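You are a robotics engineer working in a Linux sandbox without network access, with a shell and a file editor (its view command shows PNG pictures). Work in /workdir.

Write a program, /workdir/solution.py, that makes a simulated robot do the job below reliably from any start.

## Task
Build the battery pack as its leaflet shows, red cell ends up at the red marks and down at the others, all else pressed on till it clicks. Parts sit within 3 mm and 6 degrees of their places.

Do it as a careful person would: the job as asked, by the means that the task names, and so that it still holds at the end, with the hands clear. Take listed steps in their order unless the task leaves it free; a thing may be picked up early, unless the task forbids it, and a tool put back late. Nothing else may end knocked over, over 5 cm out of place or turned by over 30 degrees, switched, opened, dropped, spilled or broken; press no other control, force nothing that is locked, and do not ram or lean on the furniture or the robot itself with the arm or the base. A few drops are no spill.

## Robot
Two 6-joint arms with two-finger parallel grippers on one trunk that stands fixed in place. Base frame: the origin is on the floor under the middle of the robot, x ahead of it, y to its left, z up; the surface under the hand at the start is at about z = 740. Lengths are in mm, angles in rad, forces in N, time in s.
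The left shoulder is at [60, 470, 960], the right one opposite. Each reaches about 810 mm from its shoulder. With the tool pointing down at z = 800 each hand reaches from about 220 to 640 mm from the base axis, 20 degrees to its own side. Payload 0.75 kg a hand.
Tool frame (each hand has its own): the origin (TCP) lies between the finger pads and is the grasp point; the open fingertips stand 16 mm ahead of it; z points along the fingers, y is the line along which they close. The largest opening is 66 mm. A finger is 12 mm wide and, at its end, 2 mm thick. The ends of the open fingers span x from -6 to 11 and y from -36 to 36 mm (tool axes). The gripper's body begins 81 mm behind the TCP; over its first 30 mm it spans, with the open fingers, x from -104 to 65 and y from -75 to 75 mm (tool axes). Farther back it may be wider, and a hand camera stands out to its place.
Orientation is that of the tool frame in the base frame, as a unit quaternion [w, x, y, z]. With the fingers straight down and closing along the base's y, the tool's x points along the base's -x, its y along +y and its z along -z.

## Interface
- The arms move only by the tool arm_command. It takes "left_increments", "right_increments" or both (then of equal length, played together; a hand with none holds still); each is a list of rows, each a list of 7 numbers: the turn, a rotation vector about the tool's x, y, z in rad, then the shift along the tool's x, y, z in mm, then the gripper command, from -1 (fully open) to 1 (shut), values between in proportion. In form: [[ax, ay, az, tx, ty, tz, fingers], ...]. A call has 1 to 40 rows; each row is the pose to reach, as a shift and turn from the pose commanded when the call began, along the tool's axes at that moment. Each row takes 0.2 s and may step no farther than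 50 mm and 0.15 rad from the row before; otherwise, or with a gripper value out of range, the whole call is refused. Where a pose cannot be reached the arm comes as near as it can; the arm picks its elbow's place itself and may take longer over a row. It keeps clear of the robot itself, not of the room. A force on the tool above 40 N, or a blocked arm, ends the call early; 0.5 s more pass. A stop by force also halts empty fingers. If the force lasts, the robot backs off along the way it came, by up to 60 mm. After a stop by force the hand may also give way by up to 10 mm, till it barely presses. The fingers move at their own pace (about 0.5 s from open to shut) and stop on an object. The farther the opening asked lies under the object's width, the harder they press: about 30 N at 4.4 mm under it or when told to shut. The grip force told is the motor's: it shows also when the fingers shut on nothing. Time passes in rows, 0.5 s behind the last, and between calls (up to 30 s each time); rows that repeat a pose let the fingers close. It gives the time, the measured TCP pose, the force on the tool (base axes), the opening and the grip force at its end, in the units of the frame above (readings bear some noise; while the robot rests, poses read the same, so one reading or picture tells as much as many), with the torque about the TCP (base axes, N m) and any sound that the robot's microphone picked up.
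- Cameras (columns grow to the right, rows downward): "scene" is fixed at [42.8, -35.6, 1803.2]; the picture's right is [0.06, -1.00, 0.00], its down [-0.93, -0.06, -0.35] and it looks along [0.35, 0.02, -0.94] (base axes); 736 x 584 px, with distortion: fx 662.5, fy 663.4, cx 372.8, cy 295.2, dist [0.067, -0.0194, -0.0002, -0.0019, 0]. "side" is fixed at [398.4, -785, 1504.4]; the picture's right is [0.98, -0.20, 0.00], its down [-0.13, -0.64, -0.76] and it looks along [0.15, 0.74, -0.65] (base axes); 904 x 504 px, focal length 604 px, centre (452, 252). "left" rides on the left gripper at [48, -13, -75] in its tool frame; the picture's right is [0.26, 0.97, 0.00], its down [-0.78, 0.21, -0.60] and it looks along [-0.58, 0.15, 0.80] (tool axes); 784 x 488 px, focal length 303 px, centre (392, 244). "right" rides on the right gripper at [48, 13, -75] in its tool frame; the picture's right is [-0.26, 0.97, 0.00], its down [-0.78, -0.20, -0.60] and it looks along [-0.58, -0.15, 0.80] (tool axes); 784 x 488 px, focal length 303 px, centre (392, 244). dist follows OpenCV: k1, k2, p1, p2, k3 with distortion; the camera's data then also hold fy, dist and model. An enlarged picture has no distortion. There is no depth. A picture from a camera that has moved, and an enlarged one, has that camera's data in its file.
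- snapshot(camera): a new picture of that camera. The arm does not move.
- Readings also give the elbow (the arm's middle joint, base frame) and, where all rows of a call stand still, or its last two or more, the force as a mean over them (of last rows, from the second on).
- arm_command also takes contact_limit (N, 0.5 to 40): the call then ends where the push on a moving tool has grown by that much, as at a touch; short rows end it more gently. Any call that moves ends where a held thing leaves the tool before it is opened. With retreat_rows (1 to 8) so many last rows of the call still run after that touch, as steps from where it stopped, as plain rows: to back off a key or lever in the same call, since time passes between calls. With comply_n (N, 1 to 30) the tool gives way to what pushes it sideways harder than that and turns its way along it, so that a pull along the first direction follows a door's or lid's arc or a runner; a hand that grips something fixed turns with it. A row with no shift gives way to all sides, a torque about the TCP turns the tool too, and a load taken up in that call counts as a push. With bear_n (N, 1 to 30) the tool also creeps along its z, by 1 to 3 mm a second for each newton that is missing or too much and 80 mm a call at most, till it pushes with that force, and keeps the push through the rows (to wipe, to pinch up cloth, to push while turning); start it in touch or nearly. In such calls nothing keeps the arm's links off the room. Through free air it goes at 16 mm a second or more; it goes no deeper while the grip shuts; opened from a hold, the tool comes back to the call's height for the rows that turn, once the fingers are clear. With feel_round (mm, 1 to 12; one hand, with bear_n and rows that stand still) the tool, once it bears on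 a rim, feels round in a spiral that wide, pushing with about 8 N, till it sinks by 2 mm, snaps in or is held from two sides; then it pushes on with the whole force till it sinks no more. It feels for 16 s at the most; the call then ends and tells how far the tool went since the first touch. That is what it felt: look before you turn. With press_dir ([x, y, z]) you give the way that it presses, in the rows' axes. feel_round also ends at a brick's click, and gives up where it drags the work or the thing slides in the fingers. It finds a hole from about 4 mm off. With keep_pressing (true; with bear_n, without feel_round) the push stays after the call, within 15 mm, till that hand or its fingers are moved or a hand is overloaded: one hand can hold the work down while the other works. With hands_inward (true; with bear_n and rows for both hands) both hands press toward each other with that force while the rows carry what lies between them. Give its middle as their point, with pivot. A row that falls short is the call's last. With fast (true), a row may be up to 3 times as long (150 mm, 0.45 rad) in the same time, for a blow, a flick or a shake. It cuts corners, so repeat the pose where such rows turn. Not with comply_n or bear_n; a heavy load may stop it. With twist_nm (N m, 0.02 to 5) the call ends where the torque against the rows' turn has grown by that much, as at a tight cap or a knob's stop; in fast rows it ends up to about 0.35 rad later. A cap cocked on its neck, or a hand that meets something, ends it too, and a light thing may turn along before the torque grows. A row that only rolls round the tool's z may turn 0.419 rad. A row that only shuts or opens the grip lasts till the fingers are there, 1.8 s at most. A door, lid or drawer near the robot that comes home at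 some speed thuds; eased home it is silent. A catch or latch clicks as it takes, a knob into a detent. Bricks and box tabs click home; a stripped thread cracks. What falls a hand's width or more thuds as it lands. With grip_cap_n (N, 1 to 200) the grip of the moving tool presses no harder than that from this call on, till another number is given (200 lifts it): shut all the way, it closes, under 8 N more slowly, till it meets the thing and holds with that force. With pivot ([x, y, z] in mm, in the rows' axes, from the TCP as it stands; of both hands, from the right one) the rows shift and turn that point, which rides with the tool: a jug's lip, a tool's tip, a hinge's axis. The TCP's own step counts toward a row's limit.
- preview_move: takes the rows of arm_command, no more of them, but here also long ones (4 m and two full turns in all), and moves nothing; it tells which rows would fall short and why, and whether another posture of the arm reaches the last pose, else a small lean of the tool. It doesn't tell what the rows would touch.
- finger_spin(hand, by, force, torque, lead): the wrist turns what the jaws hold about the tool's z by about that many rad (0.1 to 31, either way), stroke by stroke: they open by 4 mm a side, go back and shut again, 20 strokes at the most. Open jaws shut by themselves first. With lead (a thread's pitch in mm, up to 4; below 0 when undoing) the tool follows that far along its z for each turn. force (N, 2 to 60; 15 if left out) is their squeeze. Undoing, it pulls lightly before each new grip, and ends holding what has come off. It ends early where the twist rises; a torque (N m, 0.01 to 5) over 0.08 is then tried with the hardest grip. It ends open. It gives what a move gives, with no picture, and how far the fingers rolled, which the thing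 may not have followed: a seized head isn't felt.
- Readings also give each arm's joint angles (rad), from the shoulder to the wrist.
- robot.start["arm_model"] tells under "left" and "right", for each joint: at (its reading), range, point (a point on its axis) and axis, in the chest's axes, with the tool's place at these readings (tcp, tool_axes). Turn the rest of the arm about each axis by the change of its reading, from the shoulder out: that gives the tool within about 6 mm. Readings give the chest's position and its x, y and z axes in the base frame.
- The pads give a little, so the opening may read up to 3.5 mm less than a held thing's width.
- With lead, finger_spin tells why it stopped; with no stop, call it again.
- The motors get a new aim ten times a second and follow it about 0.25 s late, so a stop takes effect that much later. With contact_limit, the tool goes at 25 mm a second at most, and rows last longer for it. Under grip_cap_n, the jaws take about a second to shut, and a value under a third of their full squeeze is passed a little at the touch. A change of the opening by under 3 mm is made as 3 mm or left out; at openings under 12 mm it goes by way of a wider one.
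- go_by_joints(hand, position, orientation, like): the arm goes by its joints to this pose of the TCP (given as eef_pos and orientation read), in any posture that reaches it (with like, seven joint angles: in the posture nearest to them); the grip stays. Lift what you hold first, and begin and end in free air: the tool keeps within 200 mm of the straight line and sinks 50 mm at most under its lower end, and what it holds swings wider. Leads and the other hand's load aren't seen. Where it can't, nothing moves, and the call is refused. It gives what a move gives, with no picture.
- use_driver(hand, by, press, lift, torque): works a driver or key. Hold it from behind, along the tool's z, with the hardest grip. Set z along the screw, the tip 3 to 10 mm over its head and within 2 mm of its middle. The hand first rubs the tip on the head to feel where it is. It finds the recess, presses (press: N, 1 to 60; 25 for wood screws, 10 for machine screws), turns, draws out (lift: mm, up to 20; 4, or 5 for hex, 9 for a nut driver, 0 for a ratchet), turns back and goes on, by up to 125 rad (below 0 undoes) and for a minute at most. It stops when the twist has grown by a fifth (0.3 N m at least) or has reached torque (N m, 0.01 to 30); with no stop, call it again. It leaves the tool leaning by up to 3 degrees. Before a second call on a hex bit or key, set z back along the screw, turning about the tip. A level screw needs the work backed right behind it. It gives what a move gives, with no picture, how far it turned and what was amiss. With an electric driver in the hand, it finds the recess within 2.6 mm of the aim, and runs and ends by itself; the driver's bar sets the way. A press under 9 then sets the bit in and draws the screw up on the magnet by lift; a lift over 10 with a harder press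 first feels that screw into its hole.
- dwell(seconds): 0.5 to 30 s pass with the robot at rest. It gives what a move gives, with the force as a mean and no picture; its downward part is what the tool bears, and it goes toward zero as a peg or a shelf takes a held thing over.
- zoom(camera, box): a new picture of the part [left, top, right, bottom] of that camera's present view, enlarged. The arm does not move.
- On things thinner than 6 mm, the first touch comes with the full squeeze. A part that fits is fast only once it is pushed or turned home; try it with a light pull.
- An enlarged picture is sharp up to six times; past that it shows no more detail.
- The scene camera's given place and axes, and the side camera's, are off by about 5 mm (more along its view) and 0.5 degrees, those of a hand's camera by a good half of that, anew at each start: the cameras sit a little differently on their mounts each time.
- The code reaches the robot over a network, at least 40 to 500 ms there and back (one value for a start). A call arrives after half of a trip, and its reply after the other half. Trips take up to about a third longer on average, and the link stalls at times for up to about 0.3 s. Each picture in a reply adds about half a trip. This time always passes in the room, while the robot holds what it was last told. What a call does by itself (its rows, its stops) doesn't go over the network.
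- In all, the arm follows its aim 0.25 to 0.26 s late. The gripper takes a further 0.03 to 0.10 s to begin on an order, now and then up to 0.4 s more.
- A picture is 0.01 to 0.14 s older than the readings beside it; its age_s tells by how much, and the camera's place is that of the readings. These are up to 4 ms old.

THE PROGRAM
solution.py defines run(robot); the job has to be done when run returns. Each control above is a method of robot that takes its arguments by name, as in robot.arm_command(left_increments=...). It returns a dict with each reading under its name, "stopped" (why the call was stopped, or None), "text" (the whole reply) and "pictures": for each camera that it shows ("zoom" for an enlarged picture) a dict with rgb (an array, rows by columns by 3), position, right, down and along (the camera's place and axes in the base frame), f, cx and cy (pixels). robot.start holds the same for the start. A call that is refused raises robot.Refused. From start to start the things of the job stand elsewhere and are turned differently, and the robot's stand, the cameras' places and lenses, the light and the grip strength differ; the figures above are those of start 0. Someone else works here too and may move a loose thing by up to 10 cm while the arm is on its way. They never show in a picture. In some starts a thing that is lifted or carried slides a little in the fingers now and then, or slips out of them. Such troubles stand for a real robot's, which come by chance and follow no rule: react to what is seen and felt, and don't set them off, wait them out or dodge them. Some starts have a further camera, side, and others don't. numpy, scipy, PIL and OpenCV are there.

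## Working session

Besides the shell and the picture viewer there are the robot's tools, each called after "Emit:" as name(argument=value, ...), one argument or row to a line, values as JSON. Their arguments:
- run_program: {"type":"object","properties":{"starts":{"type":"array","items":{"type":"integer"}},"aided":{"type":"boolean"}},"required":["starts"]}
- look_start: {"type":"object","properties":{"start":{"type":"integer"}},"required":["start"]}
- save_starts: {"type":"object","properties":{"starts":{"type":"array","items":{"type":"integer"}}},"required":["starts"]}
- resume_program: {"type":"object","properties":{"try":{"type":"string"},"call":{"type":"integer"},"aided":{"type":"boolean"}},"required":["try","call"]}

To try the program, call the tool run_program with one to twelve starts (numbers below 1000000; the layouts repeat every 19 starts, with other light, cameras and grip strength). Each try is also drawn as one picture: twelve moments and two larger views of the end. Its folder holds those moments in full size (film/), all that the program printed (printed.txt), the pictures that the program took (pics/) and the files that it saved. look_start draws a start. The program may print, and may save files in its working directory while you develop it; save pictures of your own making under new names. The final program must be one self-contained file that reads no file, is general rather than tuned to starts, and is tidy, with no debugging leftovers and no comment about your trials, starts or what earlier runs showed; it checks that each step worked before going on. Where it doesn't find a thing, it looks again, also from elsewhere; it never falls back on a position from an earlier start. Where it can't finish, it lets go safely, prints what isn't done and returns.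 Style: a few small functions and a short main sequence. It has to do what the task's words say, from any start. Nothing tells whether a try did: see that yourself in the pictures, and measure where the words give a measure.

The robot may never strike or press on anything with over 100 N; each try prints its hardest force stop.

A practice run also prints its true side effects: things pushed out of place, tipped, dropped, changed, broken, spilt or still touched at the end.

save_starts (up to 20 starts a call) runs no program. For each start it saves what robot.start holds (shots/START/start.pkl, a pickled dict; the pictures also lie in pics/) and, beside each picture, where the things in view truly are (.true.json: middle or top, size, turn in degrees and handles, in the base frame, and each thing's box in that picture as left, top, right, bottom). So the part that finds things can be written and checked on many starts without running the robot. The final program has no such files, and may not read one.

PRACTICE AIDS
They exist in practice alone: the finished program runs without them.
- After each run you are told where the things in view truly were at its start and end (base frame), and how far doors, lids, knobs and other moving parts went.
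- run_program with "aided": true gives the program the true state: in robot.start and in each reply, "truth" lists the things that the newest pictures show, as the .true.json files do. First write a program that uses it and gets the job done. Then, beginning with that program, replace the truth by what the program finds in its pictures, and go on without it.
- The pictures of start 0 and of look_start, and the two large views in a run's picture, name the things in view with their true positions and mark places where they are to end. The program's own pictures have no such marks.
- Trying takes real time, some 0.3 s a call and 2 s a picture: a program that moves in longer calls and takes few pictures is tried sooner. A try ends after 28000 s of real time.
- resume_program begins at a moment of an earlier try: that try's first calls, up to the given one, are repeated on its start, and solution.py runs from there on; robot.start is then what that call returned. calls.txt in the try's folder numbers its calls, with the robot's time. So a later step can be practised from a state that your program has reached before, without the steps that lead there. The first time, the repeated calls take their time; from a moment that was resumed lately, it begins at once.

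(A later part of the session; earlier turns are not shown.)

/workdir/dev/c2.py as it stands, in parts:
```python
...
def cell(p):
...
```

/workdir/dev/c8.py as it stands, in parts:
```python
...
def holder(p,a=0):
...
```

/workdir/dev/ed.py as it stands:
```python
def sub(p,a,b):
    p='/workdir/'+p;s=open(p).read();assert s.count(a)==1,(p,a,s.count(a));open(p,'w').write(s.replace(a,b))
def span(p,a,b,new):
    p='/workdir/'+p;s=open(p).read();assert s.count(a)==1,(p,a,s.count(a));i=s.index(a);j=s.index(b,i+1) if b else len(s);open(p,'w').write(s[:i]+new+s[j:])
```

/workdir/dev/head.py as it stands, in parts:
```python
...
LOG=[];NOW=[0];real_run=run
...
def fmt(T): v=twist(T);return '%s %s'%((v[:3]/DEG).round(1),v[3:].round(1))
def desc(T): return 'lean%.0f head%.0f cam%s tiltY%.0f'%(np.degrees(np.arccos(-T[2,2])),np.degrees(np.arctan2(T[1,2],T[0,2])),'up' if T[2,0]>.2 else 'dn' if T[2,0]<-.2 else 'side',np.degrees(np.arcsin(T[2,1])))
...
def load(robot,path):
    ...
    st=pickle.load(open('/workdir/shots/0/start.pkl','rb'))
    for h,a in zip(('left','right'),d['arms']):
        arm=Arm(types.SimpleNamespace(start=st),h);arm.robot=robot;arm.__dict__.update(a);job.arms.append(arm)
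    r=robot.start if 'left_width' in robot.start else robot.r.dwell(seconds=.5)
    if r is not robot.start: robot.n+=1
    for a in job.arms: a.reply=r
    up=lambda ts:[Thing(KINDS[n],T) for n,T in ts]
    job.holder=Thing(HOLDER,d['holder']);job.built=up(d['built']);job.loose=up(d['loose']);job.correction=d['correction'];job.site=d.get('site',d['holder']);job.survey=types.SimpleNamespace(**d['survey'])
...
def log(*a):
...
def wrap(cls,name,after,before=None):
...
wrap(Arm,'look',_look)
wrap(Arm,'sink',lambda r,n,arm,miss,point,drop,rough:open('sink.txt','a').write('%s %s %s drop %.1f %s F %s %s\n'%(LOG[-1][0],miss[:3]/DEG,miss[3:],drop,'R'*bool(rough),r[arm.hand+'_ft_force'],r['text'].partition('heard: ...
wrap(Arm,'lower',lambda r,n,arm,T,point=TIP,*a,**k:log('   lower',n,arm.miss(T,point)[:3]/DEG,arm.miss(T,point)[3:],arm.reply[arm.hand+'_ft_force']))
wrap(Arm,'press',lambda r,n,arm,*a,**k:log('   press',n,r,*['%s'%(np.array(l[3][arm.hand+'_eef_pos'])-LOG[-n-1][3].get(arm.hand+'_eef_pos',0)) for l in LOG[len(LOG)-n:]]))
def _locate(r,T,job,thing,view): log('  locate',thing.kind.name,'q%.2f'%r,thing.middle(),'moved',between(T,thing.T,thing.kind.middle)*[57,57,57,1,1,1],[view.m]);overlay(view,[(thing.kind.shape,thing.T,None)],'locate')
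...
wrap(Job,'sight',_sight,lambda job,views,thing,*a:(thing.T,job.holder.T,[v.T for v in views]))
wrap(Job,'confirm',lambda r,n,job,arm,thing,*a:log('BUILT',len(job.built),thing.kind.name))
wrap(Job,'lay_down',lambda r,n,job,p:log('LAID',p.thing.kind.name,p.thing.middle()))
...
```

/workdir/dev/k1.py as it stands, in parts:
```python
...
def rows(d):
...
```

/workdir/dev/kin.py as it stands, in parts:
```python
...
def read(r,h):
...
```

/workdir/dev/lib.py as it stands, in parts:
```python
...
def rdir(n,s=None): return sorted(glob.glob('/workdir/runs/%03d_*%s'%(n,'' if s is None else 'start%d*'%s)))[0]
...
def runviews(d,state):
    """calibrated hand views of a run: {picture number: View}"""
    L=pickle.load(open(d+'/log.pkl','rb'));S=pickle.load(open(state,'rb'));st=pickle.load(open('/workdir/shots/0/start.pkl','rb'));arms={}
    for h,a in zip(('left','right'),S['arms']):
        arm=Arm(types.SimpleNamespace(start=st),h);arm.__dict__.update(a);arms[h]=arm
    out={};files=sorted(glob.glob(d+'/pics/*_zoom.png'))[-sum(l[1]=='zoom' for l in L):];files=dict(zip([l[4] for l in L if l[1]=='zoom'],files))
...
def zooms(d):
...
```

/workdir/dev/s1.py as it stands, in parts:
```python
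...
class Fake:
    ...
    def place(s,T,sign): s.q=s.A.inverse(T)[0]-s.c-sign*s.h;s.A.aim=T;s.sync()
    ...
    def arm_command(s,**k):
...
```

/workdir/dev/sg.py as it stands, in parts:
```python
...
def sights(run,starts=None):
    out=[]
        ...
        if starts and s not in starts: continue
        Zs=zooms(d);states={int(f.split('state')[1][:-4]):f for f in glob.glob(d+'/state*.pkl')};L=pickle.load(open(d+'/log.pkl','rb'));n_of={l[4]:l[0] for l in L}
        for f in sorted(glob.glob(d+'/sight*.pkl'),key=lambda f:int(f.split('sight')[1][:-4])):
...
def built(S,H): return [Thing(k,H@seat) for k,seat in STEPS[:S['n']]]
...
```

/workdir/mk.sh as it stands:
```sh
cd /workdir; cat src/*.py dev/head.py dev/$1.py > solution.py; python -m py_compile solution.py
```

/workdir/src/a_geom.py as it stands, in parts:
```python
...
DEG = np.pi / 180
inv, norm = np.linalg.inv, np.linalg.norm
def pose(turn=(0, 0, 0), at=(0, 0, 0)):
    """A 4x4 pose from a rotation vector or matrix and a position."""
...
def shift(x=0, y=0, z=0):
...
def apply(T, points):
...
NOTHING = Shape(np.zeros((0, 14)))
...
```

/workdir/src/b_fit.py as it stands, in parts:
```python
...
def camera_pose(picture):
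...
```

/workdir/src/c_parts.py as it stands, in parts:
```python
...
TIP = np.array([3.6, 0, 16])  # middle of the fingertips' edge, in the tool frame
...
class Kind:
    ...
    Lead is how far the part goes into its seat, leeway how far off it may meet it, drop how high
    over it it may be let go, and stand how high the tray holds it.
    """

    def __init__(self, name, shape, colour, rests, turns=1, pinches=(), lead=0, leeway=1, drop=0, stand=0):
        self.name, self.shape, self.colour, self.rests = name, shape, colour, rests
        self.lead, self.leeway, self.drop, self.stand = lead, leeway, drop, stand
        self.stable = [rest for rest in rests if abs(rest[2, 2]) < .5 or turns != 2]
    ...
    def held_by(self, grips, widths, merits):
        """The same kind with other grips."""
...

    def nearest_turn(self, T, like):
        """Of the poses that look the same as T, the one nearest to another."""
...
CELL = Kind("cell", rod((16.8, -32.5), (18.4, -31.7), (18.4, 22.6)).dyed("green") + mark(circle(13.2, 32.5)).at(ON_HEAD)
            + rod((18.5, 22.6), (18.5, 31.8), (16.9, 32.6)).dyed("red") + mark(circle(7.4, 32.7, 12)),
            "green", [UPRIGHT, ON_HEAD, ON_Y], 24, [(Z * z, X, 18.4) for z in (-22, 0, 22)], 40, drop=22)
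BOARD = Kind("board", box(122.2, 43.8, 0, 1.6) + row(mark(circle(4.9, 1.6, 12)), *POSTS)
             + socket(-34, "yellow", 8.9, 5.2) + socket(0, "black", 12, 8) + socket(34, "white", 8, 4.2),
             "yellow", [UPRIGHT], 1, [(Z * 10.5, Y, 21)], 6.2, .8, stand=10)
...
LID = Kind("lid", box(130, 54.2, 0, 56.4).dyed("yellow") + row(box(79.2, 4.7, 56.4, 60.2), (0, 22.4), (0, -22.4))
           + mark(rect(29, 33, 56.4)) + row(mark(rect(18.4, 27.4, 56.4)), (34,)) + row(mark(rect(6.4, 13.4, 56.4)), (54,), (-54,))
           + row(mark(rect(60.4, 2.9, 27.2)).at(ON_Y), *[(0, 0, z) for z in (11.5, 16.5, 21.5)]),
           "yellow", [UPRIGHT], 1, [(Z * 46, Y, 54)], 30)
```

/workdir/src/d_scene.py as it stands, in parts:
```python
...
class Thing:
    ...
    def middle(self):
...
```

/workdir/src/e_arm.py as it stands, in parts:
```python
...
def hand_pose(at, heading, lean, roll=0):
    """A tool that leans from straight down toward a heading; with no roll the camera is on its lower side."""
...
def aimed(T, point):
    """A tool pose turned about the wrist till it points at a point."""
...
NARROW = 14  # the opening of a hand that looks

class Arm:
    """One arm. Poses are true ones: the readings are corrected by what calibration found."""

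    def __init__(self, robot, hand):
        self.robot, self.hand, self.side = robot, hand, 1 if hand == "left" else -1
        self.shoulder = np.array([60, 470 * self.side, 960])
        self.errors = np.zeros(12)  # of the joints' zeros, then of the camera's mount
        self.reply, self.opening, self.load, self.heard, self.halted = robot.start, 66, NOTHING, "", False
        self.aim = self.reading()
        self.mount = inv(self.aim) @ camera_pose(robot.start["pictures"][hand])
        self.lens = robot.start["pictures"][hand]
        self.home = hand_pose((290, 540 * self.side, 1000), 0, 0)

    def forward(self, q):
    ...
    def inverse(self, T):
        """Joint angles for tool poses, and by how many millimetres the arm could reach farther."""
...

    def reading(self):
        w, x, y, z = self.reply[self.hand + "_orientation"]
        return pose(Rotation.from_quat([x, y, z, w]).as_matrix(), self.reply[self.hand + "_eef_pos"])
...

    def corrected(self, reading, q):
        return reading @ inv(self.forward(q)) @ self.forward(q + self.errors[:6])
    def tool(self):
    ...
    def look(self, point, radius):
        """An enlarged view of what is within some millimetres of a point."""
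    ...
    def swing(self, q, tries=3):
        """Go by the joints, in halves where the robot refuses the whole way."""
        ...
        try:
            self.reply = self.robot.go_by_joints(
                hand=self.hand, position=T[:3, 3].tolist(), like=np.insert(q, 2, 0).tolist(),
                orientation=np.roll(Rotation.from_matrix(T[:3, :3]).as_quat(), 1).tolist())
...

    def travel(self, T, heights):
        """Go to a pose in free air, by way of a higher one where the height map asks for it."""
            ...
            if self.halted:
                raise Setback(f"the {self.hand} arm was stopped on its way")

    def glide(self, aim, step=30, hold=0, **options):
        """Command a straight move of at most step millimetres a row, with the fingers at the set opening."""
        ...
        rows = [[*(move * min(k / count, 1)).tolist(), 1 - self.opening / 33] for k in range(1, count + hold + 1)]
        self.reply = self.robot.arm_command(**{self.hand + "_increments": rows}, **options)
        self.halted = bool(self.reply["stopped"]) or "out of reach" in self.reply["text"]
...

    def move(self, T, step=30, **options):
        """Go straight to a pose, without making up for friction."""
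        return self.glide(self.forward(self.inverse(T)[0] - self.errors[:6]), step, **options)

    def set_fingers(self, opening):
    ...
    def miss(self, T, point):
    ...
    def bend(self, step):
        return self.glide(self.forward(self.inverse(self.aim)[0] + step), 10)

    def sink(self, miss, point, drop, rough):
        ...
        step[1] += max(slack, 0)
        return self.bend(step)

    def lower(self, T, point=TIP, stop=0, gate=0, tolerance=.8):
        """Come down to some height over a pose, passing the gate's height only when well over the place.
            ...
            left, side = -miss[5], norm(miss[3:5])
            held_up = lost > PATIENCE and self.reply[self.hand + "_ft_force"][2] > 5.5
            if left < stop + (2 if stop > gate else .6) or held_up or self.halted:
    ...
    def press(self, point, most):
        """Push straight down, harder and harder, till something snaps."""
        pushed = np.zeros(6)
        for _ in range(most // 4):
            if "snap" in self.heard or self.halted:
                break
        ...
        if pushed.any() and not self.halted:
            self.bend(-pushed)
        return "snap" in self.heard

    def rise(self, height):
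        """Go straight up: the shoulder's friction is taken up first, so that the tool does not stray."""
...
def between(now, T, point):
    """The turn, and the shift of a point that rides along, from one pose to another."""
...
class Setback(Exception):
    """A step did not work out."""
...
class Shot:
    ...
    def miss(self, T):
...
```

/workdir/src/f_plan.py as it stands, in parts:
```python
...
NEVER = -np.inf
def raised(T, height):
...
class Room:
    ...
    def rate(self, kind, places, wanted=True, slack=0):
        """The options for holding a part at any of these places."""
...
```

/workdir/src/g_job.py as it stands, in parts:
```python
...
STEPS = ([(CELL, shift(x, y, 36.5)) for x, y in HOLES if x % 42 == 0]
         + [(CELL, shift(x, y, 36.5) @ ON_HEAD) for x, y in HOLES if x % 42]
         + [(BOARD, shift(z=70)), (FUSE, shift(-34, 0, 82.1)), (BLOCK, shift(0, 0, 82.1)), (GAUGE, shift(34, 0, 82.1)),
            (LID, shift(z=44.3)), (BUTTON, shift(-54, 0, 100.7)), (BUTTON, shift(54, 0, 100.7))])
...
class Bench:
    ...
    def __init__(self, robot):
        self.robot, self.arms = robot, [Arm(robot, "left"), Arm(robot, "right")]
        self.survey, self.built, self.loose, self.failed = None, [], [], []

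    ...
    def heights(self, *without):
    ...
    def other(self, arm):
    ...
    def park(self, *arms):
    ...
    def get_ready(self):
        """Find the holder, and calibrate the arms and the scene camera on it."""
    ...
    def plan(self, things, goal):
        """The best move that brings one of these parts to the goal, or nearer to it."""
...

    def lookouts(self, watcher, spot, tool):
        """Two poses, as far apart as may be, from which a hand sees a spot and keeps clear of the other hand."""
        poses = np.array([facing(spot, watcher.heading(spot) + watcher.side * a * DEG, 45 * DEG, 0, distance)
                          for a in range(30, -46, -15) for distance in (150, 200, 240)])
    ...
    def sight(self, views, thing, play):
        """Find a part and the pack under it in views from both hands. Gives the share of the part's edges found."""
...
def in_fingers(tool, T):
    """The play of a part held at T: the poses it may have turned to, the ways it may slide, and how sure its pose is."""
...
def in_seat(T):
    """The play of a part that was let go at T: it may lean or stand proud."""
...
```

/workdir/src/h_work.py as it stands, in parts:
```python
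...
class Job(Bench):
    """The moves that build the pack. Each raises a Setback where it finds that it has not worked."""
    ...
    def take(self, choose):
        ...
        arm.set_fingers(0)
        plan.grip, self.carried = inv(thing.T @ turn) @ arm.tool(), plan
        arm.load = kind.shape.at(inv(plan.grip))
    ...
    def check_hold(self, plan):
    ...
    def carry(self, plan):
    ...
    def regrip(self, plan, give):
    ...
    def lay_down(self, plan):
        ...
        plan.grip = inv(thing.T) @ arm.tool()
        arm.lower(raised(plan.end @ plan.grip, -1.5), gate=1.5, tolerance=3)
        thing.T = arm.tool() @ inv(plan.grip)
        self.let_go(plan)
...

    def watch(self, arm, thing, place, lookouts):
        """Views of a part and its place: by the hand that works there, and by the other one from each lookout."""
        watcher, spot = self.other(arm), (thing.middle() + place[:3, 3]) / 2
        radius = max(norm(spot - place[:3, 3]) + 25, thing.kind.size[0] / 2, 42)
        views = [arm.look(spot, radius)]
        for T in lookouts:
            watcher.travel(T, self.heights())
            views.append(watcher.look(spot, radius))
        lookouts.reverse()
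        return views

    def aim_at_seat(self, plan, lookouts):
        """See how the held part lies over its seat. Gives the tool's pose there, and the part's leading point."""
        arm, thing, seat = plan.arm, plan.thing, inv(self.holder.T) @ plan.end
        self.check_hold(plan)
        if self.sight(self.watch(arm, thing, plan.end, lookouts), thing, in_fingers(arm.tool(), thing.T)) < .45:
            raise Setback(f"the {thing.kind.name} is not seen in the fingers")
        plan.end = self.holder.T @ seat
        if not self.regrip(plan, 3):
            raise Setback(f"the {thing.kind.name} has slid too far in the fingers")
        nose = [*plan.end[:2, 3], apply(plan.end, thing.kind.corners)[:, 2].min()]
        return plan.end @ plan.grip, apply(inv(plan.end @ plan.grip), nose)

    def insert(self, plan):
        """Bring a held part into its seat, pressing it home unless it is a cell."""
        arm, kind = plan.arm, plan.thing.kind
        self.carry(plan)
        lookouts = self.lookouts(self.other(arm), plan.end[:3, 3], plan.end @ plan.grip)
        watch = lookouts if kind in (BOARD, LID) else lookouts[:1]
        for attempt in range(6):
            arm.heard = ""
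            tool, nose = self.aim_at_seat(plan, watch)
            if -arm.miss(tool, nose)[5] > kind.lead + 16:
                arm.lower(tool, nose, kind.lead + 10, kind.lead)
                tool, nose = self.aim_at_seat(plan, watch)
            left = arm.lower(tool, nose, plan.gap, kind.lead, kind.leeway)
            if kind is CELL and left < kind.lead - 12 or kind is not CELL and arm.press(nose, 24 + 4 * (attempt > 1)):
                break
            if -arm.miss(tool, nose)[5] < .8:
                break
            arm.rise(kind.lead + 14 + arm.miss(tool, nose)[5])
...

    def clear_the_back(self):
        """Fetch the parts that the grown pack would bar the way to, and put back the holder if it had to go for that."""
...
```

```bash
cd /workdir/dev; cat > r6.py <<'E'
from sg import *
run=int(sys.argv[1]);Ss=sights(run,[int(a) for a in sys.argv[2].split(',')]);VV={}
for S in Ss:
    if S['s'] not in VV: VV[S['s']]=runviews(S['d'],S['state'])
    v=VV[S['s']][S['m']];T=S['hands'][v.hand=='right'][0]
    d=between(T,v.tool,TIP)*[57,57,57,1,1,1]
    if norm(d[3:])>.7: print(S['s'],S['m'],d.round(1))
L=pickle.load(open(rdir(27,37)+'/log.pkl','rb'))
for l in L:
    if 232<=l[4]<=238: print(l[4],l[1],l[2].get('hand'),l[2].get('position'),l[3].get('t'),l[3].get('left_eef_pos'),l[3].get('left_joint angles'),list(l[3])[:3] if l[1]=='zoom' else '', l[3]['text'][:150] if l[1]=='zoom' else '')
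E
python r6.py 27 31,32,35,37
```

```text
31 83 [ 0.2  0.2  0.7 -6.8  5.  -0.1]
31 88 [-0.1 -0.   0.1 -0.8 -0.6 -0.3]
31 111 [ 0.   0.1  0.  -1.2 -0.2 -0.3]
31 132 [ 0.1 -0.   0.3  1.5  0.7  0.6]
31 139 [ 0.  -0.  -0.1  0.9  0.4 -0.1]
31 153 [ 0.1 -0.1  0.   1.1  0.1  0.2]
31 174 [-0.1 -0.1 -0.3 -0.1 -0.7  0.6]
31 263 [ 0.  -0.1 -0.   0.6  0.8  0. ]
31 306 [ 0.1 -0.1  0.4  5.2  4.   0.3]
31 345 [ 0.1 -0.1 -0.1  0.6  0.7  0.1]
31 350 [ 0.1 -0.1 -0.   0.8  0.8  0.2]
31 364 [ 0.2 -0.   0.   0.8  0.6  0.4]
31 385 [ 0.1 -0.1  0.1  2.9  2.2  0.1]
31 392 [ 0.  -0.1 -0.1  0.7  0.5  0.1]
31 403 [ 0.2 -0.1 -0.1  0.8  0.8  0.4]
31 424 [ 0.1 -0.  -0.   1.5  0.9  0.3]
31 467 [ 0.2 -0.3  0.3  4.7  3.1  0.4]
31 474 [ 0.1 -0.1 -0.   1.1  0.9  0.3]
31 486 [ 0.2 -0.1  0.   0.9  0.5  0.5]
31 500 [ 0.1 -0.1 -0.1  0.8  0.6  0.6]
31 520 [ 0.2 -0.1  0.1 -0.2  0.9  1. ]
31 544 [ 0.1 -0.1  0.  -0.7  0.8  0.5]
31 593 [ 0.1  0.1  0.1 -0.9  0.3 -0.2]
31 619 [ 0.2  0.2  0.1 -1.   0.4 -0.2]
31 640 [ 0.1 -0.   0.3 -3.4  4.1 -0.1]
31 645 [ 0.1 -0.  -0.1 -0.5  0.4 -0.6]
31 670 [ 0.2 -0.  -0.1 -0.4  0.5  0.5]
31 733 [ 0.1  0.1 -0.2 -0.6  0.7  1.3]
31 739 [ 0.1  0.  -0.1 -0.3  0.8  1.1]
31 758 [ 0.1  0.  -0.1 -0.6  0.5  1.3]
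31 842 [ 0.2 -0.1 -0.1 -0.5  0.9  0.7]
31 850 [-0.  -0.  -0.  -0.5  0.9 -0.6]
31 873 [ 0.2  0.  -0.  -0.5  0.9  0.9]
31 876 [ 0.1 -0.1  0.1 -0.3  0.7  2.6]
32 97 [-0.  -0.1  0.1  0.9  0.  -0.6]
32 102 [-0.  -0.1  0.1  0.8  0.  -0.6]
32 118 [-0.1  0.   0.1  0.6  0.3 -0.6]
32 138 [-0.1 -0.   0.1 -0.3 -1.4 -0.1]
32 146 [ 0.   0.   0.1 -0.5 -1.2 -0.2]
32 161 [-0.  -0.1  0.  -0.3 -1.7 -0. ]
32 186 [-0.2 -0.   0.1  0.8 -1.1  0.7]
32 193 [-0.1  0.1  0.   0.8 -1.1 -0.2]
32 210 [-0.2  0.   0.   0.9 -1.   0. ]
32 232 [-0.2 -0.1 -0.1  1.1 -1.3  0.3]
32 239 [-0.1 -0.   0.1  0.7 -0.4 -0. ]
32 254 [-0.2 -0.   0.1  1.1 -0.6  0.1]
32 274 [-0.  -0.2  0.4  4.3  1.3  0.8]
32 280 [-0.2  0.  -0.1  1.  -1.2  0.2]
32 297 [-0.1 -0.1  0.1  1.  -1.1  0.5]
32 322 [-0.1  0.1  0.  -0.5 -1.6 -0.1]
32 328 [-0.1  0.   0.  -0.4 -1.5  0.1]
32 346 [-0.1  0.  -0.1 -0.4 -1.5  0.3]
32 369 [ 0.1  0.   0.7  3.5  2.5 -0.5]
32 376 [-0.  -0.   0.  -0.4 -1.2 -0.2]
32 389 [-0.   0.   0.  -0.2 -1.2  0.3]
32 440 [ 0.  -0.1  0.2  2.1  0.2 -0.3]
32 447 [ 0.1  0.2  0.  -0.9 -1.1 -2.2]
32 462 [-0.1 -0.1  0.  -0.3 -1.5 -0.2]
32 483 [-0.1 -0.   0.   0.4 -1.8 -0.2]
32 490 [-0.1  0.  -0.   0.3 -1.5 -0. ]
32 505 [-0.2  0.  -0.  -0.1 -1.7  0.1]
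32 532 [-0.   0.  -0.  -0.3 -1.6  0.1]
32 537 [-0.2  0.1 -0.  -0.1 -1.3 -1. ]
32 551 [-0.1 -0.   0.1 -0.3 -1.5  0.2]
32 576 [-0.1 -0.2  0.   1.2  1.2 -0. ]
32 604 [-0.1 -0.2 -0.   1.   1.1  0.3]
32 626 [-0.1 -0.2 -0.   0.8 -1.8  0.2]
32 633 [-0.1 -0.1  0.   0.7 -1.3 -0.1]
32 654 [-0.1 -0.1  0.   0.7 -1.5  0.4]
32 657 [-0.1  0.1  0.2  0.4 -1.4 -0. ]
35 134 [ 0.  -0.2  0.4  2.5  2.8  0.1]
35 141 [ 0.1 -0.   0.  -1.  -0.1 -0.1]
35 188 [ 0.   0.1 -0.  -0.2 -1.   0. ]
35 208 [ 0.1  0.  -0.  -0.2 -0.8  0.8]
35 230 [-0.2 -0.  -0.1  0.6 -0.2 -0.7]
35 249 [0.  0.  0.  1.  0.5 0.3]
35 270 [ 0.1 -0.   0.3  2.4  0.8  0.9]
35 277 [ 0.   0.1 -0.1 -0.2 -1.   0.6]
35 292 [ 0.1  0.  -0.  -0.3 -0.9  0.7]
35 322 [ 0.1 -0.   0.1 -0.7 -0.4 -0.3]
35 334 [ 0.  -0.   0.  -0.7 -0.3 -0.2]
35 358 [ 0.1 -0.1  0.1 -0.9  0.2  0.1]
35 365 [ 0.1 -0.1  0.1 -0.9  0.3 -0.6]
35 381 [ 0.   0.   0.  -0.9 -0.1 -0.2]
35 403 [ 0.1 -0.1  0.3  1.7  1.9  0. ]
35 410 [ 0.  -0.1  0.1 -0.9 -0.  -0.3]
35 423 [ 0.1 -0.1 -0.  -0.9 -0.1  0.2]
35 456 [ 0.1  0.1 -0.1 -0.7 -0.  -0.3]
35 507 [ 0.   0.1 -0.1  0.2 -1.4  0.2]
35 514 [ 0.   0.   0.  -0.2 -1.   0. ]
35 529 [ 0.1  0.   0.  -0.4 -0.7  0.4]
35 554 [ 0.1 -0.1 -0.   1.4 -0.5  0.3]
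35 577 [0.1 0.1 0.  1.  0.1 0.2]
35 599 [-0.1 -0.2  0.1  0.9 -0.1  0.3]
35 630 [-0.1  0.  -0.2  0.7  0.1  0. ]
37 97 [ 0.1  0.1  0.1 -0.2 -0.1 -1. ]
37 123 [ 0.   0.1 -0.   0.5 -0.1 -0.6]
37 145 [-0.1 -0.2  0.2  1.8 -0.9 -0. ]
37 152 [-0.1 -0.1  0.   0.7 -1.5  0.4]
37 165 [-0.1  0.   0.   0.5 -1.5  0.1]
37 189 [-0.1 -0.  -0.   1.1 -1.  -0. ]
37 196 [-0.  -0.1 -0.   0.4 -1.   0.2]
37 214 [-0.1 -0.   0.   0.6 -1.   0.1]
37 235 [ 0.1 -0.   0.5  3.8  2.3 -0.2]
37 243 [ 0.   0.1  0.  -0.7 -1.1 -0.3]
37 251 [-0.1  0.  -0.1 -0.6 -1.3 -0.2]
37 264 [-0.   0.  -0.  -0.6 -1.2 -0.3]
37 276 [-0.1  0.1 -0.1 -0.6 -1.5 -0.3]
37 290 [ 0.   0.  -0.  -0.7 -1.3 -0.4]
37 344 [-0.  -0.1  0.1 -0.1 -1.3  0.4]
37 351 [-0.1  0.1 -0.1 -0.8 -1.4 -0.9]
37 364 [ 0.   0.  -0.1 -0.9 -1.4 -0.1]
37 386 [ 0.1 -0.1  0.   1.6 -0.3  0.4]
37 393 [-0.1 -0.   0.1  0.7 -1.   0.3]
37 409 [-0.1 -0.  -0.1  0.4 -1.   0.1]
37 466 [-0.1  0.   0.  -0.7 -1.7  0.2]
37 473 [ 0.  -0.  -0.1 -0.9 -1.3 -0.1]
37 486 [-0.   0.1 -0.  -0.9 -1.5  0.1]
37 507 [-0.   0.1 -0.1 -0.4 -2.  -0. ]
37 514 [-0.1  0.  -0.  -0.4 -1.6 -0.5]
37 526 [-0.   0.  -0.  -0.4 -1.5 -0.5]
37 532 [-0.1  0.1  0.  -0.2 -1.2  0.1]
37 550 [-0.1  0.  -0.  -0.3 -1.4 -0.2]
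37 570 [-0.1 -0.   0.1  0.7 -0.8  0.2]
37 592 [ 0.  -0.   0.   0.6 -0.3  0.2]
37 612 [-0.1  0.  -0.  -0.3 -1.6 -0.1]
37 619 [ 0.   0.   0.1 -0.3 -1.  -0. ]
37 632 [-0.   0.1 -0.1 -0.3 -1.4 -0. ]
37 646 [-0.   0.1 -0.1 -0.7 -1.4 -0.1]
232 arm_command None None 250.0 [594.7, 242.9, 906.9] [0.271, 0.543, 0.0, 1.445, 0.623, 0.709, 2.143]  
233 go_by_joints left [576.9066924051774, 109.09512885920594, 970.6522472796826] 251.1 [569.4, 105.6, 958.7] [0.529, 0.583, 0.0, 1.215, 0.447, 0.738, 2.449]  
234 go_by_joints left [517.8367762832728, -19.643582076982838, 910.6766424774245] 252.1 [506.5, -23.8, 898.2] [0.778, 0.812, 0.0, 0.977, 0.279, 0.757, 2.742]  
235 zoom None None None None None ['stopped', 'text', '1.67 times; it has an f, cx and cy of its own'] 1.67 times; it has an f, cx and cy of its own
236 go_by_joints right [359.57130538718286, -79.0441912339273, 952.0869745190763] 254.6 [515.4, -16.2, 898.1] [0.763, 0.813, 0.0, 0.974, 0.276, 0.759, 2.742]  
237 zoom None None None None None ['stopped', 'text', '2.97 times; it has an f, cx and cy of its own'] 2.97 times; it has an f, cx and cy of its own
238 arm_command None None 257.4 [521.3, -13.7, 886.2] [0.785, 0.833, 0.0, 0.967, 0.122, 0.735, 2.831]  
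```

```bash
cd /workdir/dev; cat > r7.py <<'E'
from sg import *
for s in (31,32,37):
    d=rdir(27,s);L=pickle.load(open(d+'/log.pkl','rb'));Zs=zooms(d)
    st=pickle.load(open(sorted(glob.glob(d+'/state*.pkl'))[0],'rb'))
    print(s,[fmt(a['mount']) for a in st['arms']],[a['errors'][9:].round(1) for a in st['arms']])
    last=None;rows={'left':[],'right':[]}
    for n,name,k,r,m in L:
        if 'left_width' in r: last=(name,k,r)
        if name=='zoom' and k['camera'] in rows and last[0]=='arm_command':
            h=k['camera'];p=json.load(open(Zs[m][:-4]+'.json'));w,x,y,z=last[2][h+'_orientation']
            T=pose(Rotation.from_quat([x,y,z,w]).as_matrix(),last[2][h+'_eef_pos']);rows[h].append((inv(T)@camera_pose(p))[:3,3])
    for h in rows: print(h,np.median(rows[h],0),np.std(rows[h],0))
# settling after go_by_joints
out=[]
for s in (31,32,35,37):
    L=[l for l in pickle.load(open(rdir(27,s)+'/log.pkl','rb')) if 'left_width' in l[3]]
    for p,a,b in zip(L,L[1:],L[2:]):
        if a[1]=='go_by_joints' and b[1]=='go_by_joints' and a[2]['hand']!=b[2]['hand']:
            h=a[2]['hand'];q0,q1,q2=(np.delete(x[3][h+'_joint angles'],2) for x in (p,a,b))
            out.append(np.r_[a[3]['t']-p[3]['t'],norm(np.subtract(a[3][h+'_eef_pos'],b[3][h+'_eef_pos'])),(q1-q0)*1000,(q2-q1)*1000])
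out=np.array(out);print(len(out),np.percentile(out[:,1],[25,50,75,90,100]));np.set_printoptions(precision=1)
print(out[np.argsort(-out[:,1])][::8][:16])
E
python r7.py
```

```text
31 ['[-31.2 -23.9  72.3] [ 48.1 -12.3 -75.3]', '[-25.7 -33.2 100.8] [ 48.9  12.9 -75.2]'] [array([ 0.2, -0.1, -2.8]), array([-0.2,  3.4,  5.9])]
left [ 48.05 -12.51 -75.41] [0.24 0.41 0.26]
right [ 48.29  12.89 -75.41] [0.26 0.49 0.36]
32 ['[-31.1 -24.   72.5] [ 48.3 -13.3 -75.6]', '[-25.6 -33.5 100.9] [ 47.5  12.8 -75.5]'] [array([-0.2,  0. , -1.2]), array([-1. ,  2.9, -2.3])]
left [ 48.21 -12.73 -74.94] [0.73 0.4  0.38]
right [ 47.3   12.89 -74.51] [0.41 0.34 0.25]
37 ['[-31.1 -24.   72.4] [ 48.4 -13.3 -75.8]', '[-25.6 -33.4 100.7] [ 47.5  12.7 -75.3]'] [array([-1.2,  3.7,  1. ]), array([-1. ,  0.1, -8.4])]
left [ 48.36 -12.49 -75.18] [0.73 0.61 0.3 ]
right [ 47.16  12.33 -74.69] [0.27 0.18 0.25]
118 [ 0.58  0.89  1.36  3.19 11.7 ]
[[    1.     11.7   249.    229.   -238.   -168.     19.    293.    -15.      1.     -3.     -3.      2.      0. ]
 [    1.4     4.5   332.    197.   -194.   -270.   -232.    751.     -6.      6.     -8.      3.     -6.      0. ]
 [    3.4     2.6 -1375.   -733.    255.   1295.    788.  -2866.     -2.     -5.      6.      2.      3.      0. ]
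 [    3.6     1.7     0.    -17.    -17.    326.     70.   -249.      0.     -2.      0.      4.      2.      0. ]
 [    3.6     1.3     0.    -14.    -23.    325.    123.   -244.      0.     -2.     -1.      1.      1.     -2. ]
 [    1.3     1.2   213.    385.   -490.   -313.    -14.    617.     -2.      2.     -4.     -2.      2.      0. ]
 [    4.6     1.1 -1104.  -1218.   1296.   -136.    453.    -44.     -2.     -2.      1.     -2.      0.      0. ]
 [    4.6     0.9 -1466.   -609.    337.    911.    571.  -1792.      0.     -2.      4.      0.      0.      0. ]
 [    2.4     0.8 -1326.  -1119.   1060.    620.    309.   1638.     -7.      0.      1.      3.      1.      0. ]
 [    1.5     0.8   136.     78.    -35.    -25.   -379.    792.      0.      2.     -4.      0.      0.      0. ]
 [    5.      0.7 -1503.   -576.    283.    922.    569.  -1812.      0.     -2.      1.      3.      0.     -2. ]
 [    4.4     0.6 -1487.   -585.    300.    911.    564.  -1794.      0.     -2.      1.      2.      2.      0. ]
 [    1.7     0.5    46.     57.    -71.    221.   -171.   1007.      0.     -1.      3.      2.      0.      0. ]
 [    1.7     0.5  -352.     23.    229.    834.    -17.    206.      0.      0.      1.      9.      0.     -3. ]
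 [    6.5     0.3     0.     19.   -131.    -32.    123.     45.      0.      2.     -2.     -2.      1.      0. ]]
```

```bash
cd /workdir/dev; cat x15.py; cat > e1.py <<'E'
from ed import *
A='src/e_arm.py'
sub(A,'''class Arm:
    """One arm. Poses are true ones: the readings are corrected by what calibration found."""

    def __init__(self, robot, hand):
        self.robot, self.hand, self.side = robot, hand, 1 if hand == "left" else -1
''','''class Link:
    """The robot's latest readings, and what it has heard since that was last cleared."""

    def __init__(self, robot):
        self.robot, self.reply, self.heard = robot, robot.start, ""

    def call(self, control, **arguments):
        """Use a control that gives readings. Tells whether it fell short."""
        self.reply = getattr(self.robot, control)(**arguments)
        self.heard += self.reply["text"].partition("heard:")[2]
        return bool(self.reply["stopped"]) or "out of reach" in self.reply["text"]

    def clicked(self):
        return "snap" in self.heard


class Arm:
    """One arm. Poses are true ones: the readings are corrected by what calibration found."""

    def __init__(self, link, hand):
        self.link, self.robot, self.hand, self.side = link, link.robot, hand, 1 if hand == "left" else -1
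''')
sub(A,'''        self.reply, self.opening, self.load, self.heard, self.halted = robot.start, 66, NOTHING, "", False
        self.aim = self.reading()
        self.mount = inv(self.aim) @ camera_pose(robot.start["pictures"][hand])
        self.lens = robot.start["pictures"][hand]
''','''        self.opening, self.load, self.halted = 66, NOTHING, False
        self.aim, self.lens = self.reading(), link.reply["pictures"][hand]
        self.mount = inv(self.aim) @ camera_pose(self.lens)
''')
span(A,'    def reading(self):','    def corrected(','''    def read(self, name):
        return self.link.reply[f"{self.hand}_{name}"]

    def reading(self):
        return pose(Rotation.from_quat(np.roll(self.read("orientation"), -1)).as_matrix(), self.read("eef_pos"))

    def joints(self):
        return np.delete(self.read("joint angles"), 2)

    def width(self):
        return self.read("width")

''')
span(A,'''        try:
            self.reply = self.robot.go_by_joints(''','    def travel(','''        try:
            self.halted = self.link.call(
                "go_by_joints", hand=self.hand, position=T[:3, 3].tolist(), like=np.insert(q, 2, 0).tolist(),
                orientation=np.roll(Rotation.from_matrix(T[:3, :3]).as_quat(), 1).tolist())
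        except self.robot.Refused:
            if not tries:
                raise Setback("the way is refused")
            self.swing((self.joints() + q) / 2, tries - 1)
            self.swing(q, tries - 1)
        self.aim = self.reading() if self.halted else T

    def settle(self):
        """Wait till the arm has stopped swaying."""
        for _ in range(4):
            before = self.read("eef_pos")
            self.link.call("dwell", seconds=.5)
            if norm(np.subtract(self.read("eef_pos"), before)) < 1.5:
                break

''')
sub(A,'''arm was stopped on its way")
''','''arm was stopped on its way")
        self.settle()
''')
span(A,'        self.reply = self.robot.arm_command(','    def move(','''        self.halted = self.link.call("arm_command", **{self.hand + "_increments": rows})
        self.aim = self.reading() if self.halted else aim

''')
sub(A,'def glide(self, aim, step=30, hold=0, **options):','def glide(self, aim, step=30, hold=0):')
sub(A,'def move(self, T, step=30, **options):','def move(self, T):')
sub(A,'return self.glide(self.forward(self.inverse(T)[0] - self.errors[:6]), step, **options)','self.glide(self.forward(self.inverse(T)[0] - self.errors[:6]))')
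sub(A,'return self.glide(self.forward(self.inverse(self.aim)[0] + step), 10)','self.glide(self.forward(self.inverse(self.aim)[0] + step), 10)')
sub(A,'        return self.bend(step)\n','        self.bend(step)\n')
sub(A,'self.reply[self.hand + "_ft_force"][2]','self.read("ft_force")[2]')
sub(A,'if "snap" in self.heard or self.halted:','if self.link.clicked() or self.halted:')
sub(A,'''            self.bend(-pushed)
        return "snap" in self.heard
''','''            self.bend(-pushed)
''')
P='src/c_parts.py'
sub(P,'''    def nearest_turn(self''','''    def squared(self, grip):
        """A grip as it is once the fingers have shut: square on the faces, with the part midway between them."""
        axes = (self.turns[:, None] @ self.grips)[..., :3, 1].reshape(-1, 3)
        axis, tip = axes[(axes @ grip[:3, 1]).argmax()], apply(grip, TIP)
        return pose(np.cross(grip[:3, 1], axis), tip + axis * ((self.middle - tip) @ axis)) @ pose(at=-tip) @ grip

    def nearest_turn(self''')
J='src/g_job.py'
sub(J,'''        self.robot, self.arms = robot, [Arm(robot, "left"), Arm(robot, "right")]
''','''        self.robot, self.link = robot, Link(robot)
        self.arms = [Arm(self.link, "left"), Arm(self.link, "right")]
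''')
W='src/h_work.py'
sub(W,'plan.grip, self.carried = inv(thing.T @ turn) @ arm.tool(), plan','plan.grip, self.carried = kind.squared(inv(thing.T @ turn) @ arm.tool()), plan')
E
python e1.py; python - <<'E'
import pickle,glob
L=pickle.load(open(glob.glob('/workdir/runs/027_start31')[0]+'/log.pkl','rb'))
for l in L:
    if 'heard' in l[3]['text']: print(l[0],l[1],[k for k in l[3] if not k.startswith(('left','right'))],l[3].get('heard'))
print({l[3]['text'][-200:] for l in L if l[1]=='go_by_joints' and 'reach' in l[3]['text']})
print([l[3]['text'] for l in L if l[1]=='go_by_joints'][5])
E
```

```text
def dev_main(robot):
    job=Job(robot);job.get_ready();save(job)
    log([(t.kind.name[:2],*t.middle().round().astype(int).tolist()) for t in job.loose])
    for kind,seat in STEPS[:1]+STEPS[10:]:
      for k in range(3):
        plan=job.take(lambda:job.plan([t for t in job.loose if t.kind is kind and (kind is not CELL or t.T[2,2]*seat[2,2]>-.5)],job.holder.T@seat))
        log('plan',plan.final,plan.score)
        if plan.final: job.insert(plan)
        else: job.lay_down(plan)
        save(job)
        if plan.final: break
538 arm_command ['stopped', 'text', 't', 'chest position', 'chest axes', 'heard'] snap
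612 arm_command ['stopped', 'text', 't', 'chest position', 'chest axes', 'heard'] snap
663 arm_command ['stopped', 'text', 't', 'chest position', 'chest axes', 'heard'] snap
751 arm_command ['stopped', 'text', 't', 'chest position', 'chest axes', 'heard'] snap
866 arm_command ['stopped', 'text', 't', 'chest position', 'chest axes', 'heard'] snap
set()
t: 21.7
left_eef_pos: [404.8, 15.1, 892.6]
left_orientation: [0.077, 0.892, -0.176, 0.409]
left_ft_force: [-1.0, 1.0, 2.6]
left_moment: [0.06, -0.02, 0.13]
left_width: 13.7
left_gripper_force: 0.0
left_joint angles: [1.098, 0.515, 0.0, 1.653, -1.159, 0.572, -1.545]
left_elbow: [151.1, 292.0, 1192.0]
right_eef_pos: [288.7, -539.4, 996.0]
right_orientation: [-0.01, -0.002, 1.0, 0.002]
right_ft_force: [2.0, -0.1, -0.3]
right_moment: [-0.04, -0.05, -0.01]
right_width: 14.0
right_gripper_force: 0.0
right_joint angles: [-0.293, -0.36, 0.0, 2.152, -0.002, 1.368, -0.297]
right_elbow: [13.1, -456.2, 1262.1]
chest position: [-0.1, 0.1, 960.0]
chest axes: [[1.0, 0.0, 0.0], [0.0, 1.0, 0.0], [0.0, 0.0, 1.0]]
```

```bash
cd /workdir/dev; cat > e2.py <<'E'
from ed import *
A='src/e_arm.py'
span(A,'class Link:','class Arm:','''class Link:
    """The robot's latest readings, and how many clicks it has heard."""

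    def __init__(self, robot):
        self.robot, self.reply, self.clicks = robot, robot.start, 0

    def call(self, control, **arguments):
        """Use a control that gives readings. Tells whether it fell short."""
        self.reply = getattr(self.robot, control)(**arguments)
        self.clicks += "snap" in self.reply.get("heard", "")
        return bool(self.reply["stopped"]) or "out of reach" in self.reply["text"]


''')
sub(A,'till something snaps."""\n        pushed = np.zeros(6)','till something clicks."""\n        pushed, clicks = np.zeros(6), self.link.clicks')
sub(A,'if self.link.clicked() or self.halted:','if self.link.clicks > clicks or self.halted:')
P='src/c_parts.py'
sub(P,'''    over it it may be let go, and stand how high the tray holds it.
''','''    over it it may be let go, and stand how high the tray holds it. Crown is where a finger may
    push on it, from the middle of its top.
''')
sub(P,'drop=0, stand=0):','drop=0, stand=0, crown=(0, 0, 0)):')
sub(P,'self.drop, self.stand = lead, leeway, drop, stand','self.drop, self.stand, self.crown = lead, leeway, drop, stand, crown')
sub(P,'[(Z * 46, Y, 54)], 30)','[(Z * 46, Y, 54)], 30, crown=(-26, 0, -3.8))')
J='src/g_job.py'
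sub(J,'''    def lookouts(self, watcher, spot, tool):
        """Two poses, as far apart as may be, from which a hand sees a spot and keeps clear of the other hand."""
''','''    def lookouts(self, arm, tool, place):
        """Two poses, as far apart as may be, from which the other hand sees a place and keeps clear of this one."""
        watcher, spot = self.other(arm), place[:3, 3] + 25 * Z
''')
W='src/h_work.py'
sub(W,'''        arm.lower(raised(plan.end @ plan.grip, -1.5), gate=1.5, tolerance=3)
''','''        if arm.lower(raised(plan.end @ plan.grip, -1.5), gate=1.5, tolerance=3) > 20:
            self.failed.append(plan.end @ plan.grip)
            raise Setback(f"there is no room to lay down the {thing.kind.name}")
''')
span(W,'    def watch(self','    def clear_the_back','''    def watch(self, arm, thing, place, lookouts):
        """Views of a part and its place: by the hand that works there, and by the other one from each lookout."""
        watcher, spot, views = self.other(arm), (thing.middle() + place[:3, 3]) / 2, []
        radius = max(norm(spot - place[:3, 3]) + 25, thing.kind.size[0] / 2, 42)
        for T in lookouts:
            watcher.travel(T, self.heights())
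            views.append(watcher.look(spot, radius))
        lookouts.reverse()
        return [arm.look(spot, radius)] + views

    def aim_at_seat(self, plan, lookouts, count):
        """See how the held part lies over its seat. Gives the tool's pose there, and the part's leading point."""
        arm, thing, seat = plan.arm, plan.thing, inv(self.holder.T) @ plan.end
        for count in (count, 2):
            views = self.watch(arm, thing, plan.end, lookouts, count)
            self.check_hold(plan)
            if self.sight(views, thing, in_fingers(arm.tool(), thing.T)) > .45:
                break
        else:
            raise Setback(f"the {thing.kind.name} is not seen in the fingers")
        plan.end = self.holder.T @ seat
        if not self.regrip(plan, 3):
            raise Setback(f"the {thing.kind.name} has slid too far in the fingers")
        nose = [*plan.end[:2, 3], apply(plan.end, thing.kind.corners)[:, 2].min()]
        return plan.end @ plan.grip, apply(inv(plan.end @ plan.grip), nose)

    def insert(self, plan):
        """Bring a held part into its seat, pressing it home unless it is a cell."""
        arm, kind, clicks = plan.arm, plan.thing.kind, self.link.clicks
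        self.carry(plan)
        lookouts = self.lookouts(arm, plan.end @ plan.grip, plan.end)
        for attempt in range(6):
            count = 2 if attempt > 1 or kind in (BOARD, LID) else 1
            tool, nose = self.aim_at_seat(plan, lookouts, count)
            if -arm.miss(tool, nose)[5] > kind.lead + 16:
                arm.lower(tool, nose, kind.lead + 10, kind.lead)
                tool, nose = self.aim_at_seat(plan, lookouts, count)
            arm.lower(tool, nose, plan.gap, kind.lead, kind.leeway)
            if kind is not CELL and self.link.clicks == clicks:
                arm.press(nose, 24 + 4 * (attempt > 1))
            left = -arm.miss(tool, nose)[5]
            if self.link.clicks > clicks or left < max(kind.lead - 12 if kind is CELL else 0, 2.5):
                break
            arm.rise(kind.lead + 14 - left)
        else:
            self.failed.append(tool)
            raise Setback(f"the {kind.name} does not go in")
        self.let_go(plan)
        self.confirm(arm, plan.thing, inv(self.holder.T) @ plan.end, lookouts, clicks)

    def inspect(self, arm, thing, seat, lookouts):
        """By how many degrees and millimetres a part that was let go is off its seat."""
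        for count in (1, 2):
            thing.T = place = self.holder.T @ seat
            if self.sight(self.watch(arm, thing, place, lookouts, count), thing, in_seat(place)) > .4:
                off = between(self.holder.T @ seat, thing.T, thing.kind.middle)
                return norm(off[:2]) / DEG, norm(off[3:])
            arm.travel(aimed(raised(arm.tool(), 40), place[:3, 3]), self.heights())
        raise Setback(f"the {thing.kind.name} is not in its place")

    def push_home(self, thing):
        """Press on a part's top with an edge of the shut fingertips. Gives the arm that did it."""
        kind, room = thing.kind, self.room(thing)
        crown = thing.middle() + thing.T[:3, :3] @ kind.crown + Z * kind.size[2] / 2
        tools = [hand_pose(crown, heading * DEG, lean * DEG, roll) @ shift(-edge, 0, -TIP[2]) for heading, lean, (roll, edge)
                 in itertools.product(range(-90, 91, 15), (15, 22, 30, 40), ((0, 8.65), (np.pi, -1.4)))]
        scores = room.rate(kind.held_by(inv(thing.T) @ tools, [0] * len(tools), [0] * len(tools)), thing.T, slack=3).scores[:, 0]
        if scores.max() == NEVER:
            raise Setback(f"the top of the {kind.name} is out of reach")
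        a, i = np.unravel_index(scores.argmax(), scores.shape)
        arm, point = self.arms[a], apply(inv(tools[i]), crown)
        self.park(self.other(arm))
        arm.set_fingers(0)
        arm.travel(raised(tools[i], 40), self.heights())
        arm.lower(tools[i], point, gate=1)
        arm.press(point, 28)
        arm.rise(40)
        arm.set_fingers(NARROW)
        return arm

    def confirm(self, arm, thing, seat, lookouts, clicks):
        """Push on a part till it has clicked and sits square in its seat, and count it as built."""
        for pushes in range(4):
            tilt, gap = self.inspect(arm, thing, seat, lookouts)
            fast = thing.kind is CELL or self.link.clicks > clicks
            if fast and tilt < 3.5 + pushes and gap < 1.8 + pushes / 2 or pushes == 3:
                break
            arm = self.push_home(thing)
            lookouts = self.lookouts(arm, arm.tool(), thing.T)
        if tilt > 6 or gap > 3 or not fast:
            print(f"the {thing.kind.name} may not be home: it is {tilt:.0f} degrees and {gap:.1f} mm off")
        thing.T = self.holder.T @ seat
        self.loose.remove(thing)
        self.built.append(thing)

''')
sub(W,'def watch(self, arm, thing, place, lookouts):','def watch(self, arm, thing, place, lookouts, count):')
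sub(W,'by the other one from each lookout.','by the other one from so many lookouts.')
sub(W,'''        for T in lookouts:
            watcher''','''        for T in lookouts[:count]:
            watcher''')
sub(W,'        lookouts.reverse()\n','        lookouts[:count] = lookouts[:count][::-1]\n')
H='dev/head.py'
sub(H,"""    for h,a in zip(('left','right'),d['arms']):
        arm=Arm(types.SimpleNamespace(start=st),h);arm.robot=robot;""","""    job.link=Link(types.SimpleNamespace(start=st));job.link.robot=robot
    for h,a in zip(('left','right'),d['arms']):
        arm=Arm(job.link,h);""")
sub(H,"    for a in job.arms: a.reply=r\n","    job.link.reply=r\n")
sub(H,"r[arm.hand+'_ft_force'],r['text'].partition('heard:')[2][:30].strip()","arm.read('ft_force'),arm.link.reply.get('heard','')")
sub(H,"arm.reply[arm.hand+'_ft_force']))","arm.read('ft_force')))")
sub(H,"*['%s'%(np.array(l[3][arm.hand+'_eef_pos'])-LOG[-n-1][3].get(arm.hand+'_eef_pos',0)) for l in LOG[len(LOG)-n:]]))","*['%s'%(np.array(l[3][arm.hand+'_eef_pos'])-LOG[-n-1][3].get(arm.hand+'_eef_pos',0)) for l in LOG[len(LOG)-n:] if 't' in l[3]]))")
sub(H,"wrap(Job,'confirm',","wrap(Job,'inspect',lambda r,n,job,arm,thing,seat,*a:log('  inspect %.1f deg %.1f mm'%r,fmt(inv(job.holder.T@seat)@thing.T)))\nwrap(Job,'push_home',lambda r,n,job,thing:log('  PUSHED',r.hand,desc(r.tool())))\nwrap(Job,'confirm',")
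L='dev/lib.py'
sub(L,"""    for h,a in zip(('left','right'),S['arms']):
        arm=Arm(types.SimpleNamespace(start=st),h)""","""    link=Link(types.SimpleNamespace(start=st))
    for h,a in zip(('left','right'),S['arms']):
        arm=Arm(link,h)""")
sub(L,"""        if 'left_width' in r:
            for a in arms.values(): a.reply=r
""","""        if 'left_width' in r: link.reply=r
""")
E
python e2.py; cat > x16.py <<'E'
_bend=Arm.bend;_press=Arm.press;REC=[None]
def rec(arm,tag):
    job=REC[0];point=apply(arm.tool(),TIP)-10*Z;o=job.other(arm)
    vs=[arm.look(point,40)]+([o.look(point,42)] if norm(o.tool()[:3,3]-point)<320 else [])
    pickle.dump(dict(tag=tag,views=[(v.m,v.T) for v in vs],hands=[(a.tool(),a.width()) for a in job.arms],hand=arm.hand,holder=job.holder.T,n=len(job.built),grip=job.carried and job.carried.grip,F=arm.read('ft_force'),clicks=job.link.clicks),open('press%d.pkl'%vs[0].m,'wb'))
def press(arm,point,most):
    rec(arm,'start')
    def bend(a,step): _bend(a,step);rec(a,'step')
    Arm.bend=bend
    try: _press(arm,point,most)
    finally: Arm.bend=_bend
Arm.press=press
def dev_main(robot):
    job=REC[0]=Job(robot);job.get_ready()
    STEPS[1:10]=[]
    for kind,seat in STEPS: job.persist(3,job.fit,kind,seat)
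    job.put_away()
E
cd ..; bash mk.sh x16; grep -n "reply" src/*.py | head -20; grep -n "Arm(" dev/*.py | head
```

```text
src/e_arm.py:54:        self.robot, self.reply, self.clicks = robot, robot.start, 0
src/e_arm.py:58:        self.reply = getattr(self.robot, control)(**arguments)
src/e_arm.py:59:        self.clicks += "snap" in self.reply.get("heard", "")
src/e_arm.py:60:        return bool(self.reply["stopped"]) or "out of reach" in self.reply["text"]
src/e_arm.py:71:        self.aim, self.lens = self.reading(), link.reply["pictures"][hand]
src/e_arm.py:104:        return self.link.reply[f"{self.hand}_{name}"]
dev/e1.py:100:sub(J,'''        self.robot, self.arms = robot, [Arm(robot, "left"), Arm(robot, "right")]
dev/e1.py:102:        self.arms = [Arm(self.link, "left"), Arm(self.link, "right")]
dev/e2.py:144:        arm=Arm(types.SimpleNamespace(start=st),h);arm.robot=robot;""","""    job.link=Link(types.SimpleNamespace(start=st));job.link.robot=robot
dev/e2.py:146:        arm=Arm(job.link,h);""")
dev/e2.py:154:        arm=Arm(types.SimpleNamespace(start=st),h)""","""    link=Link(types.SimpleNamespace(start=st))
dev/e2.py:156:        arm=Arm(link,h)""")
dev/g.py:4:L=pickle.load(open(d+'/log.pkl','rb'));st=pickle.load(open('/workdir/shots/0/start.pkl','rb'));arms={h:Arm(types.SimpleNamespace(start=st),h) for h in('left','right')}
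dev/head.py:35:        arm=Arm(job.link,h);arm.__dict__.update(a);job.arms.append(arm)
dev/k1.py:4:    L=pickle.load(open(d+'/log.pkl','rb'));arms={h:Arm(types.SimpleNamespace(start=st),h) for h in('left','right')};ok={h:False for h in arms}
dev/lib.py:31:        arm=Arm(link,h);arm.__dict__.update(a);arms[h]=arm
```

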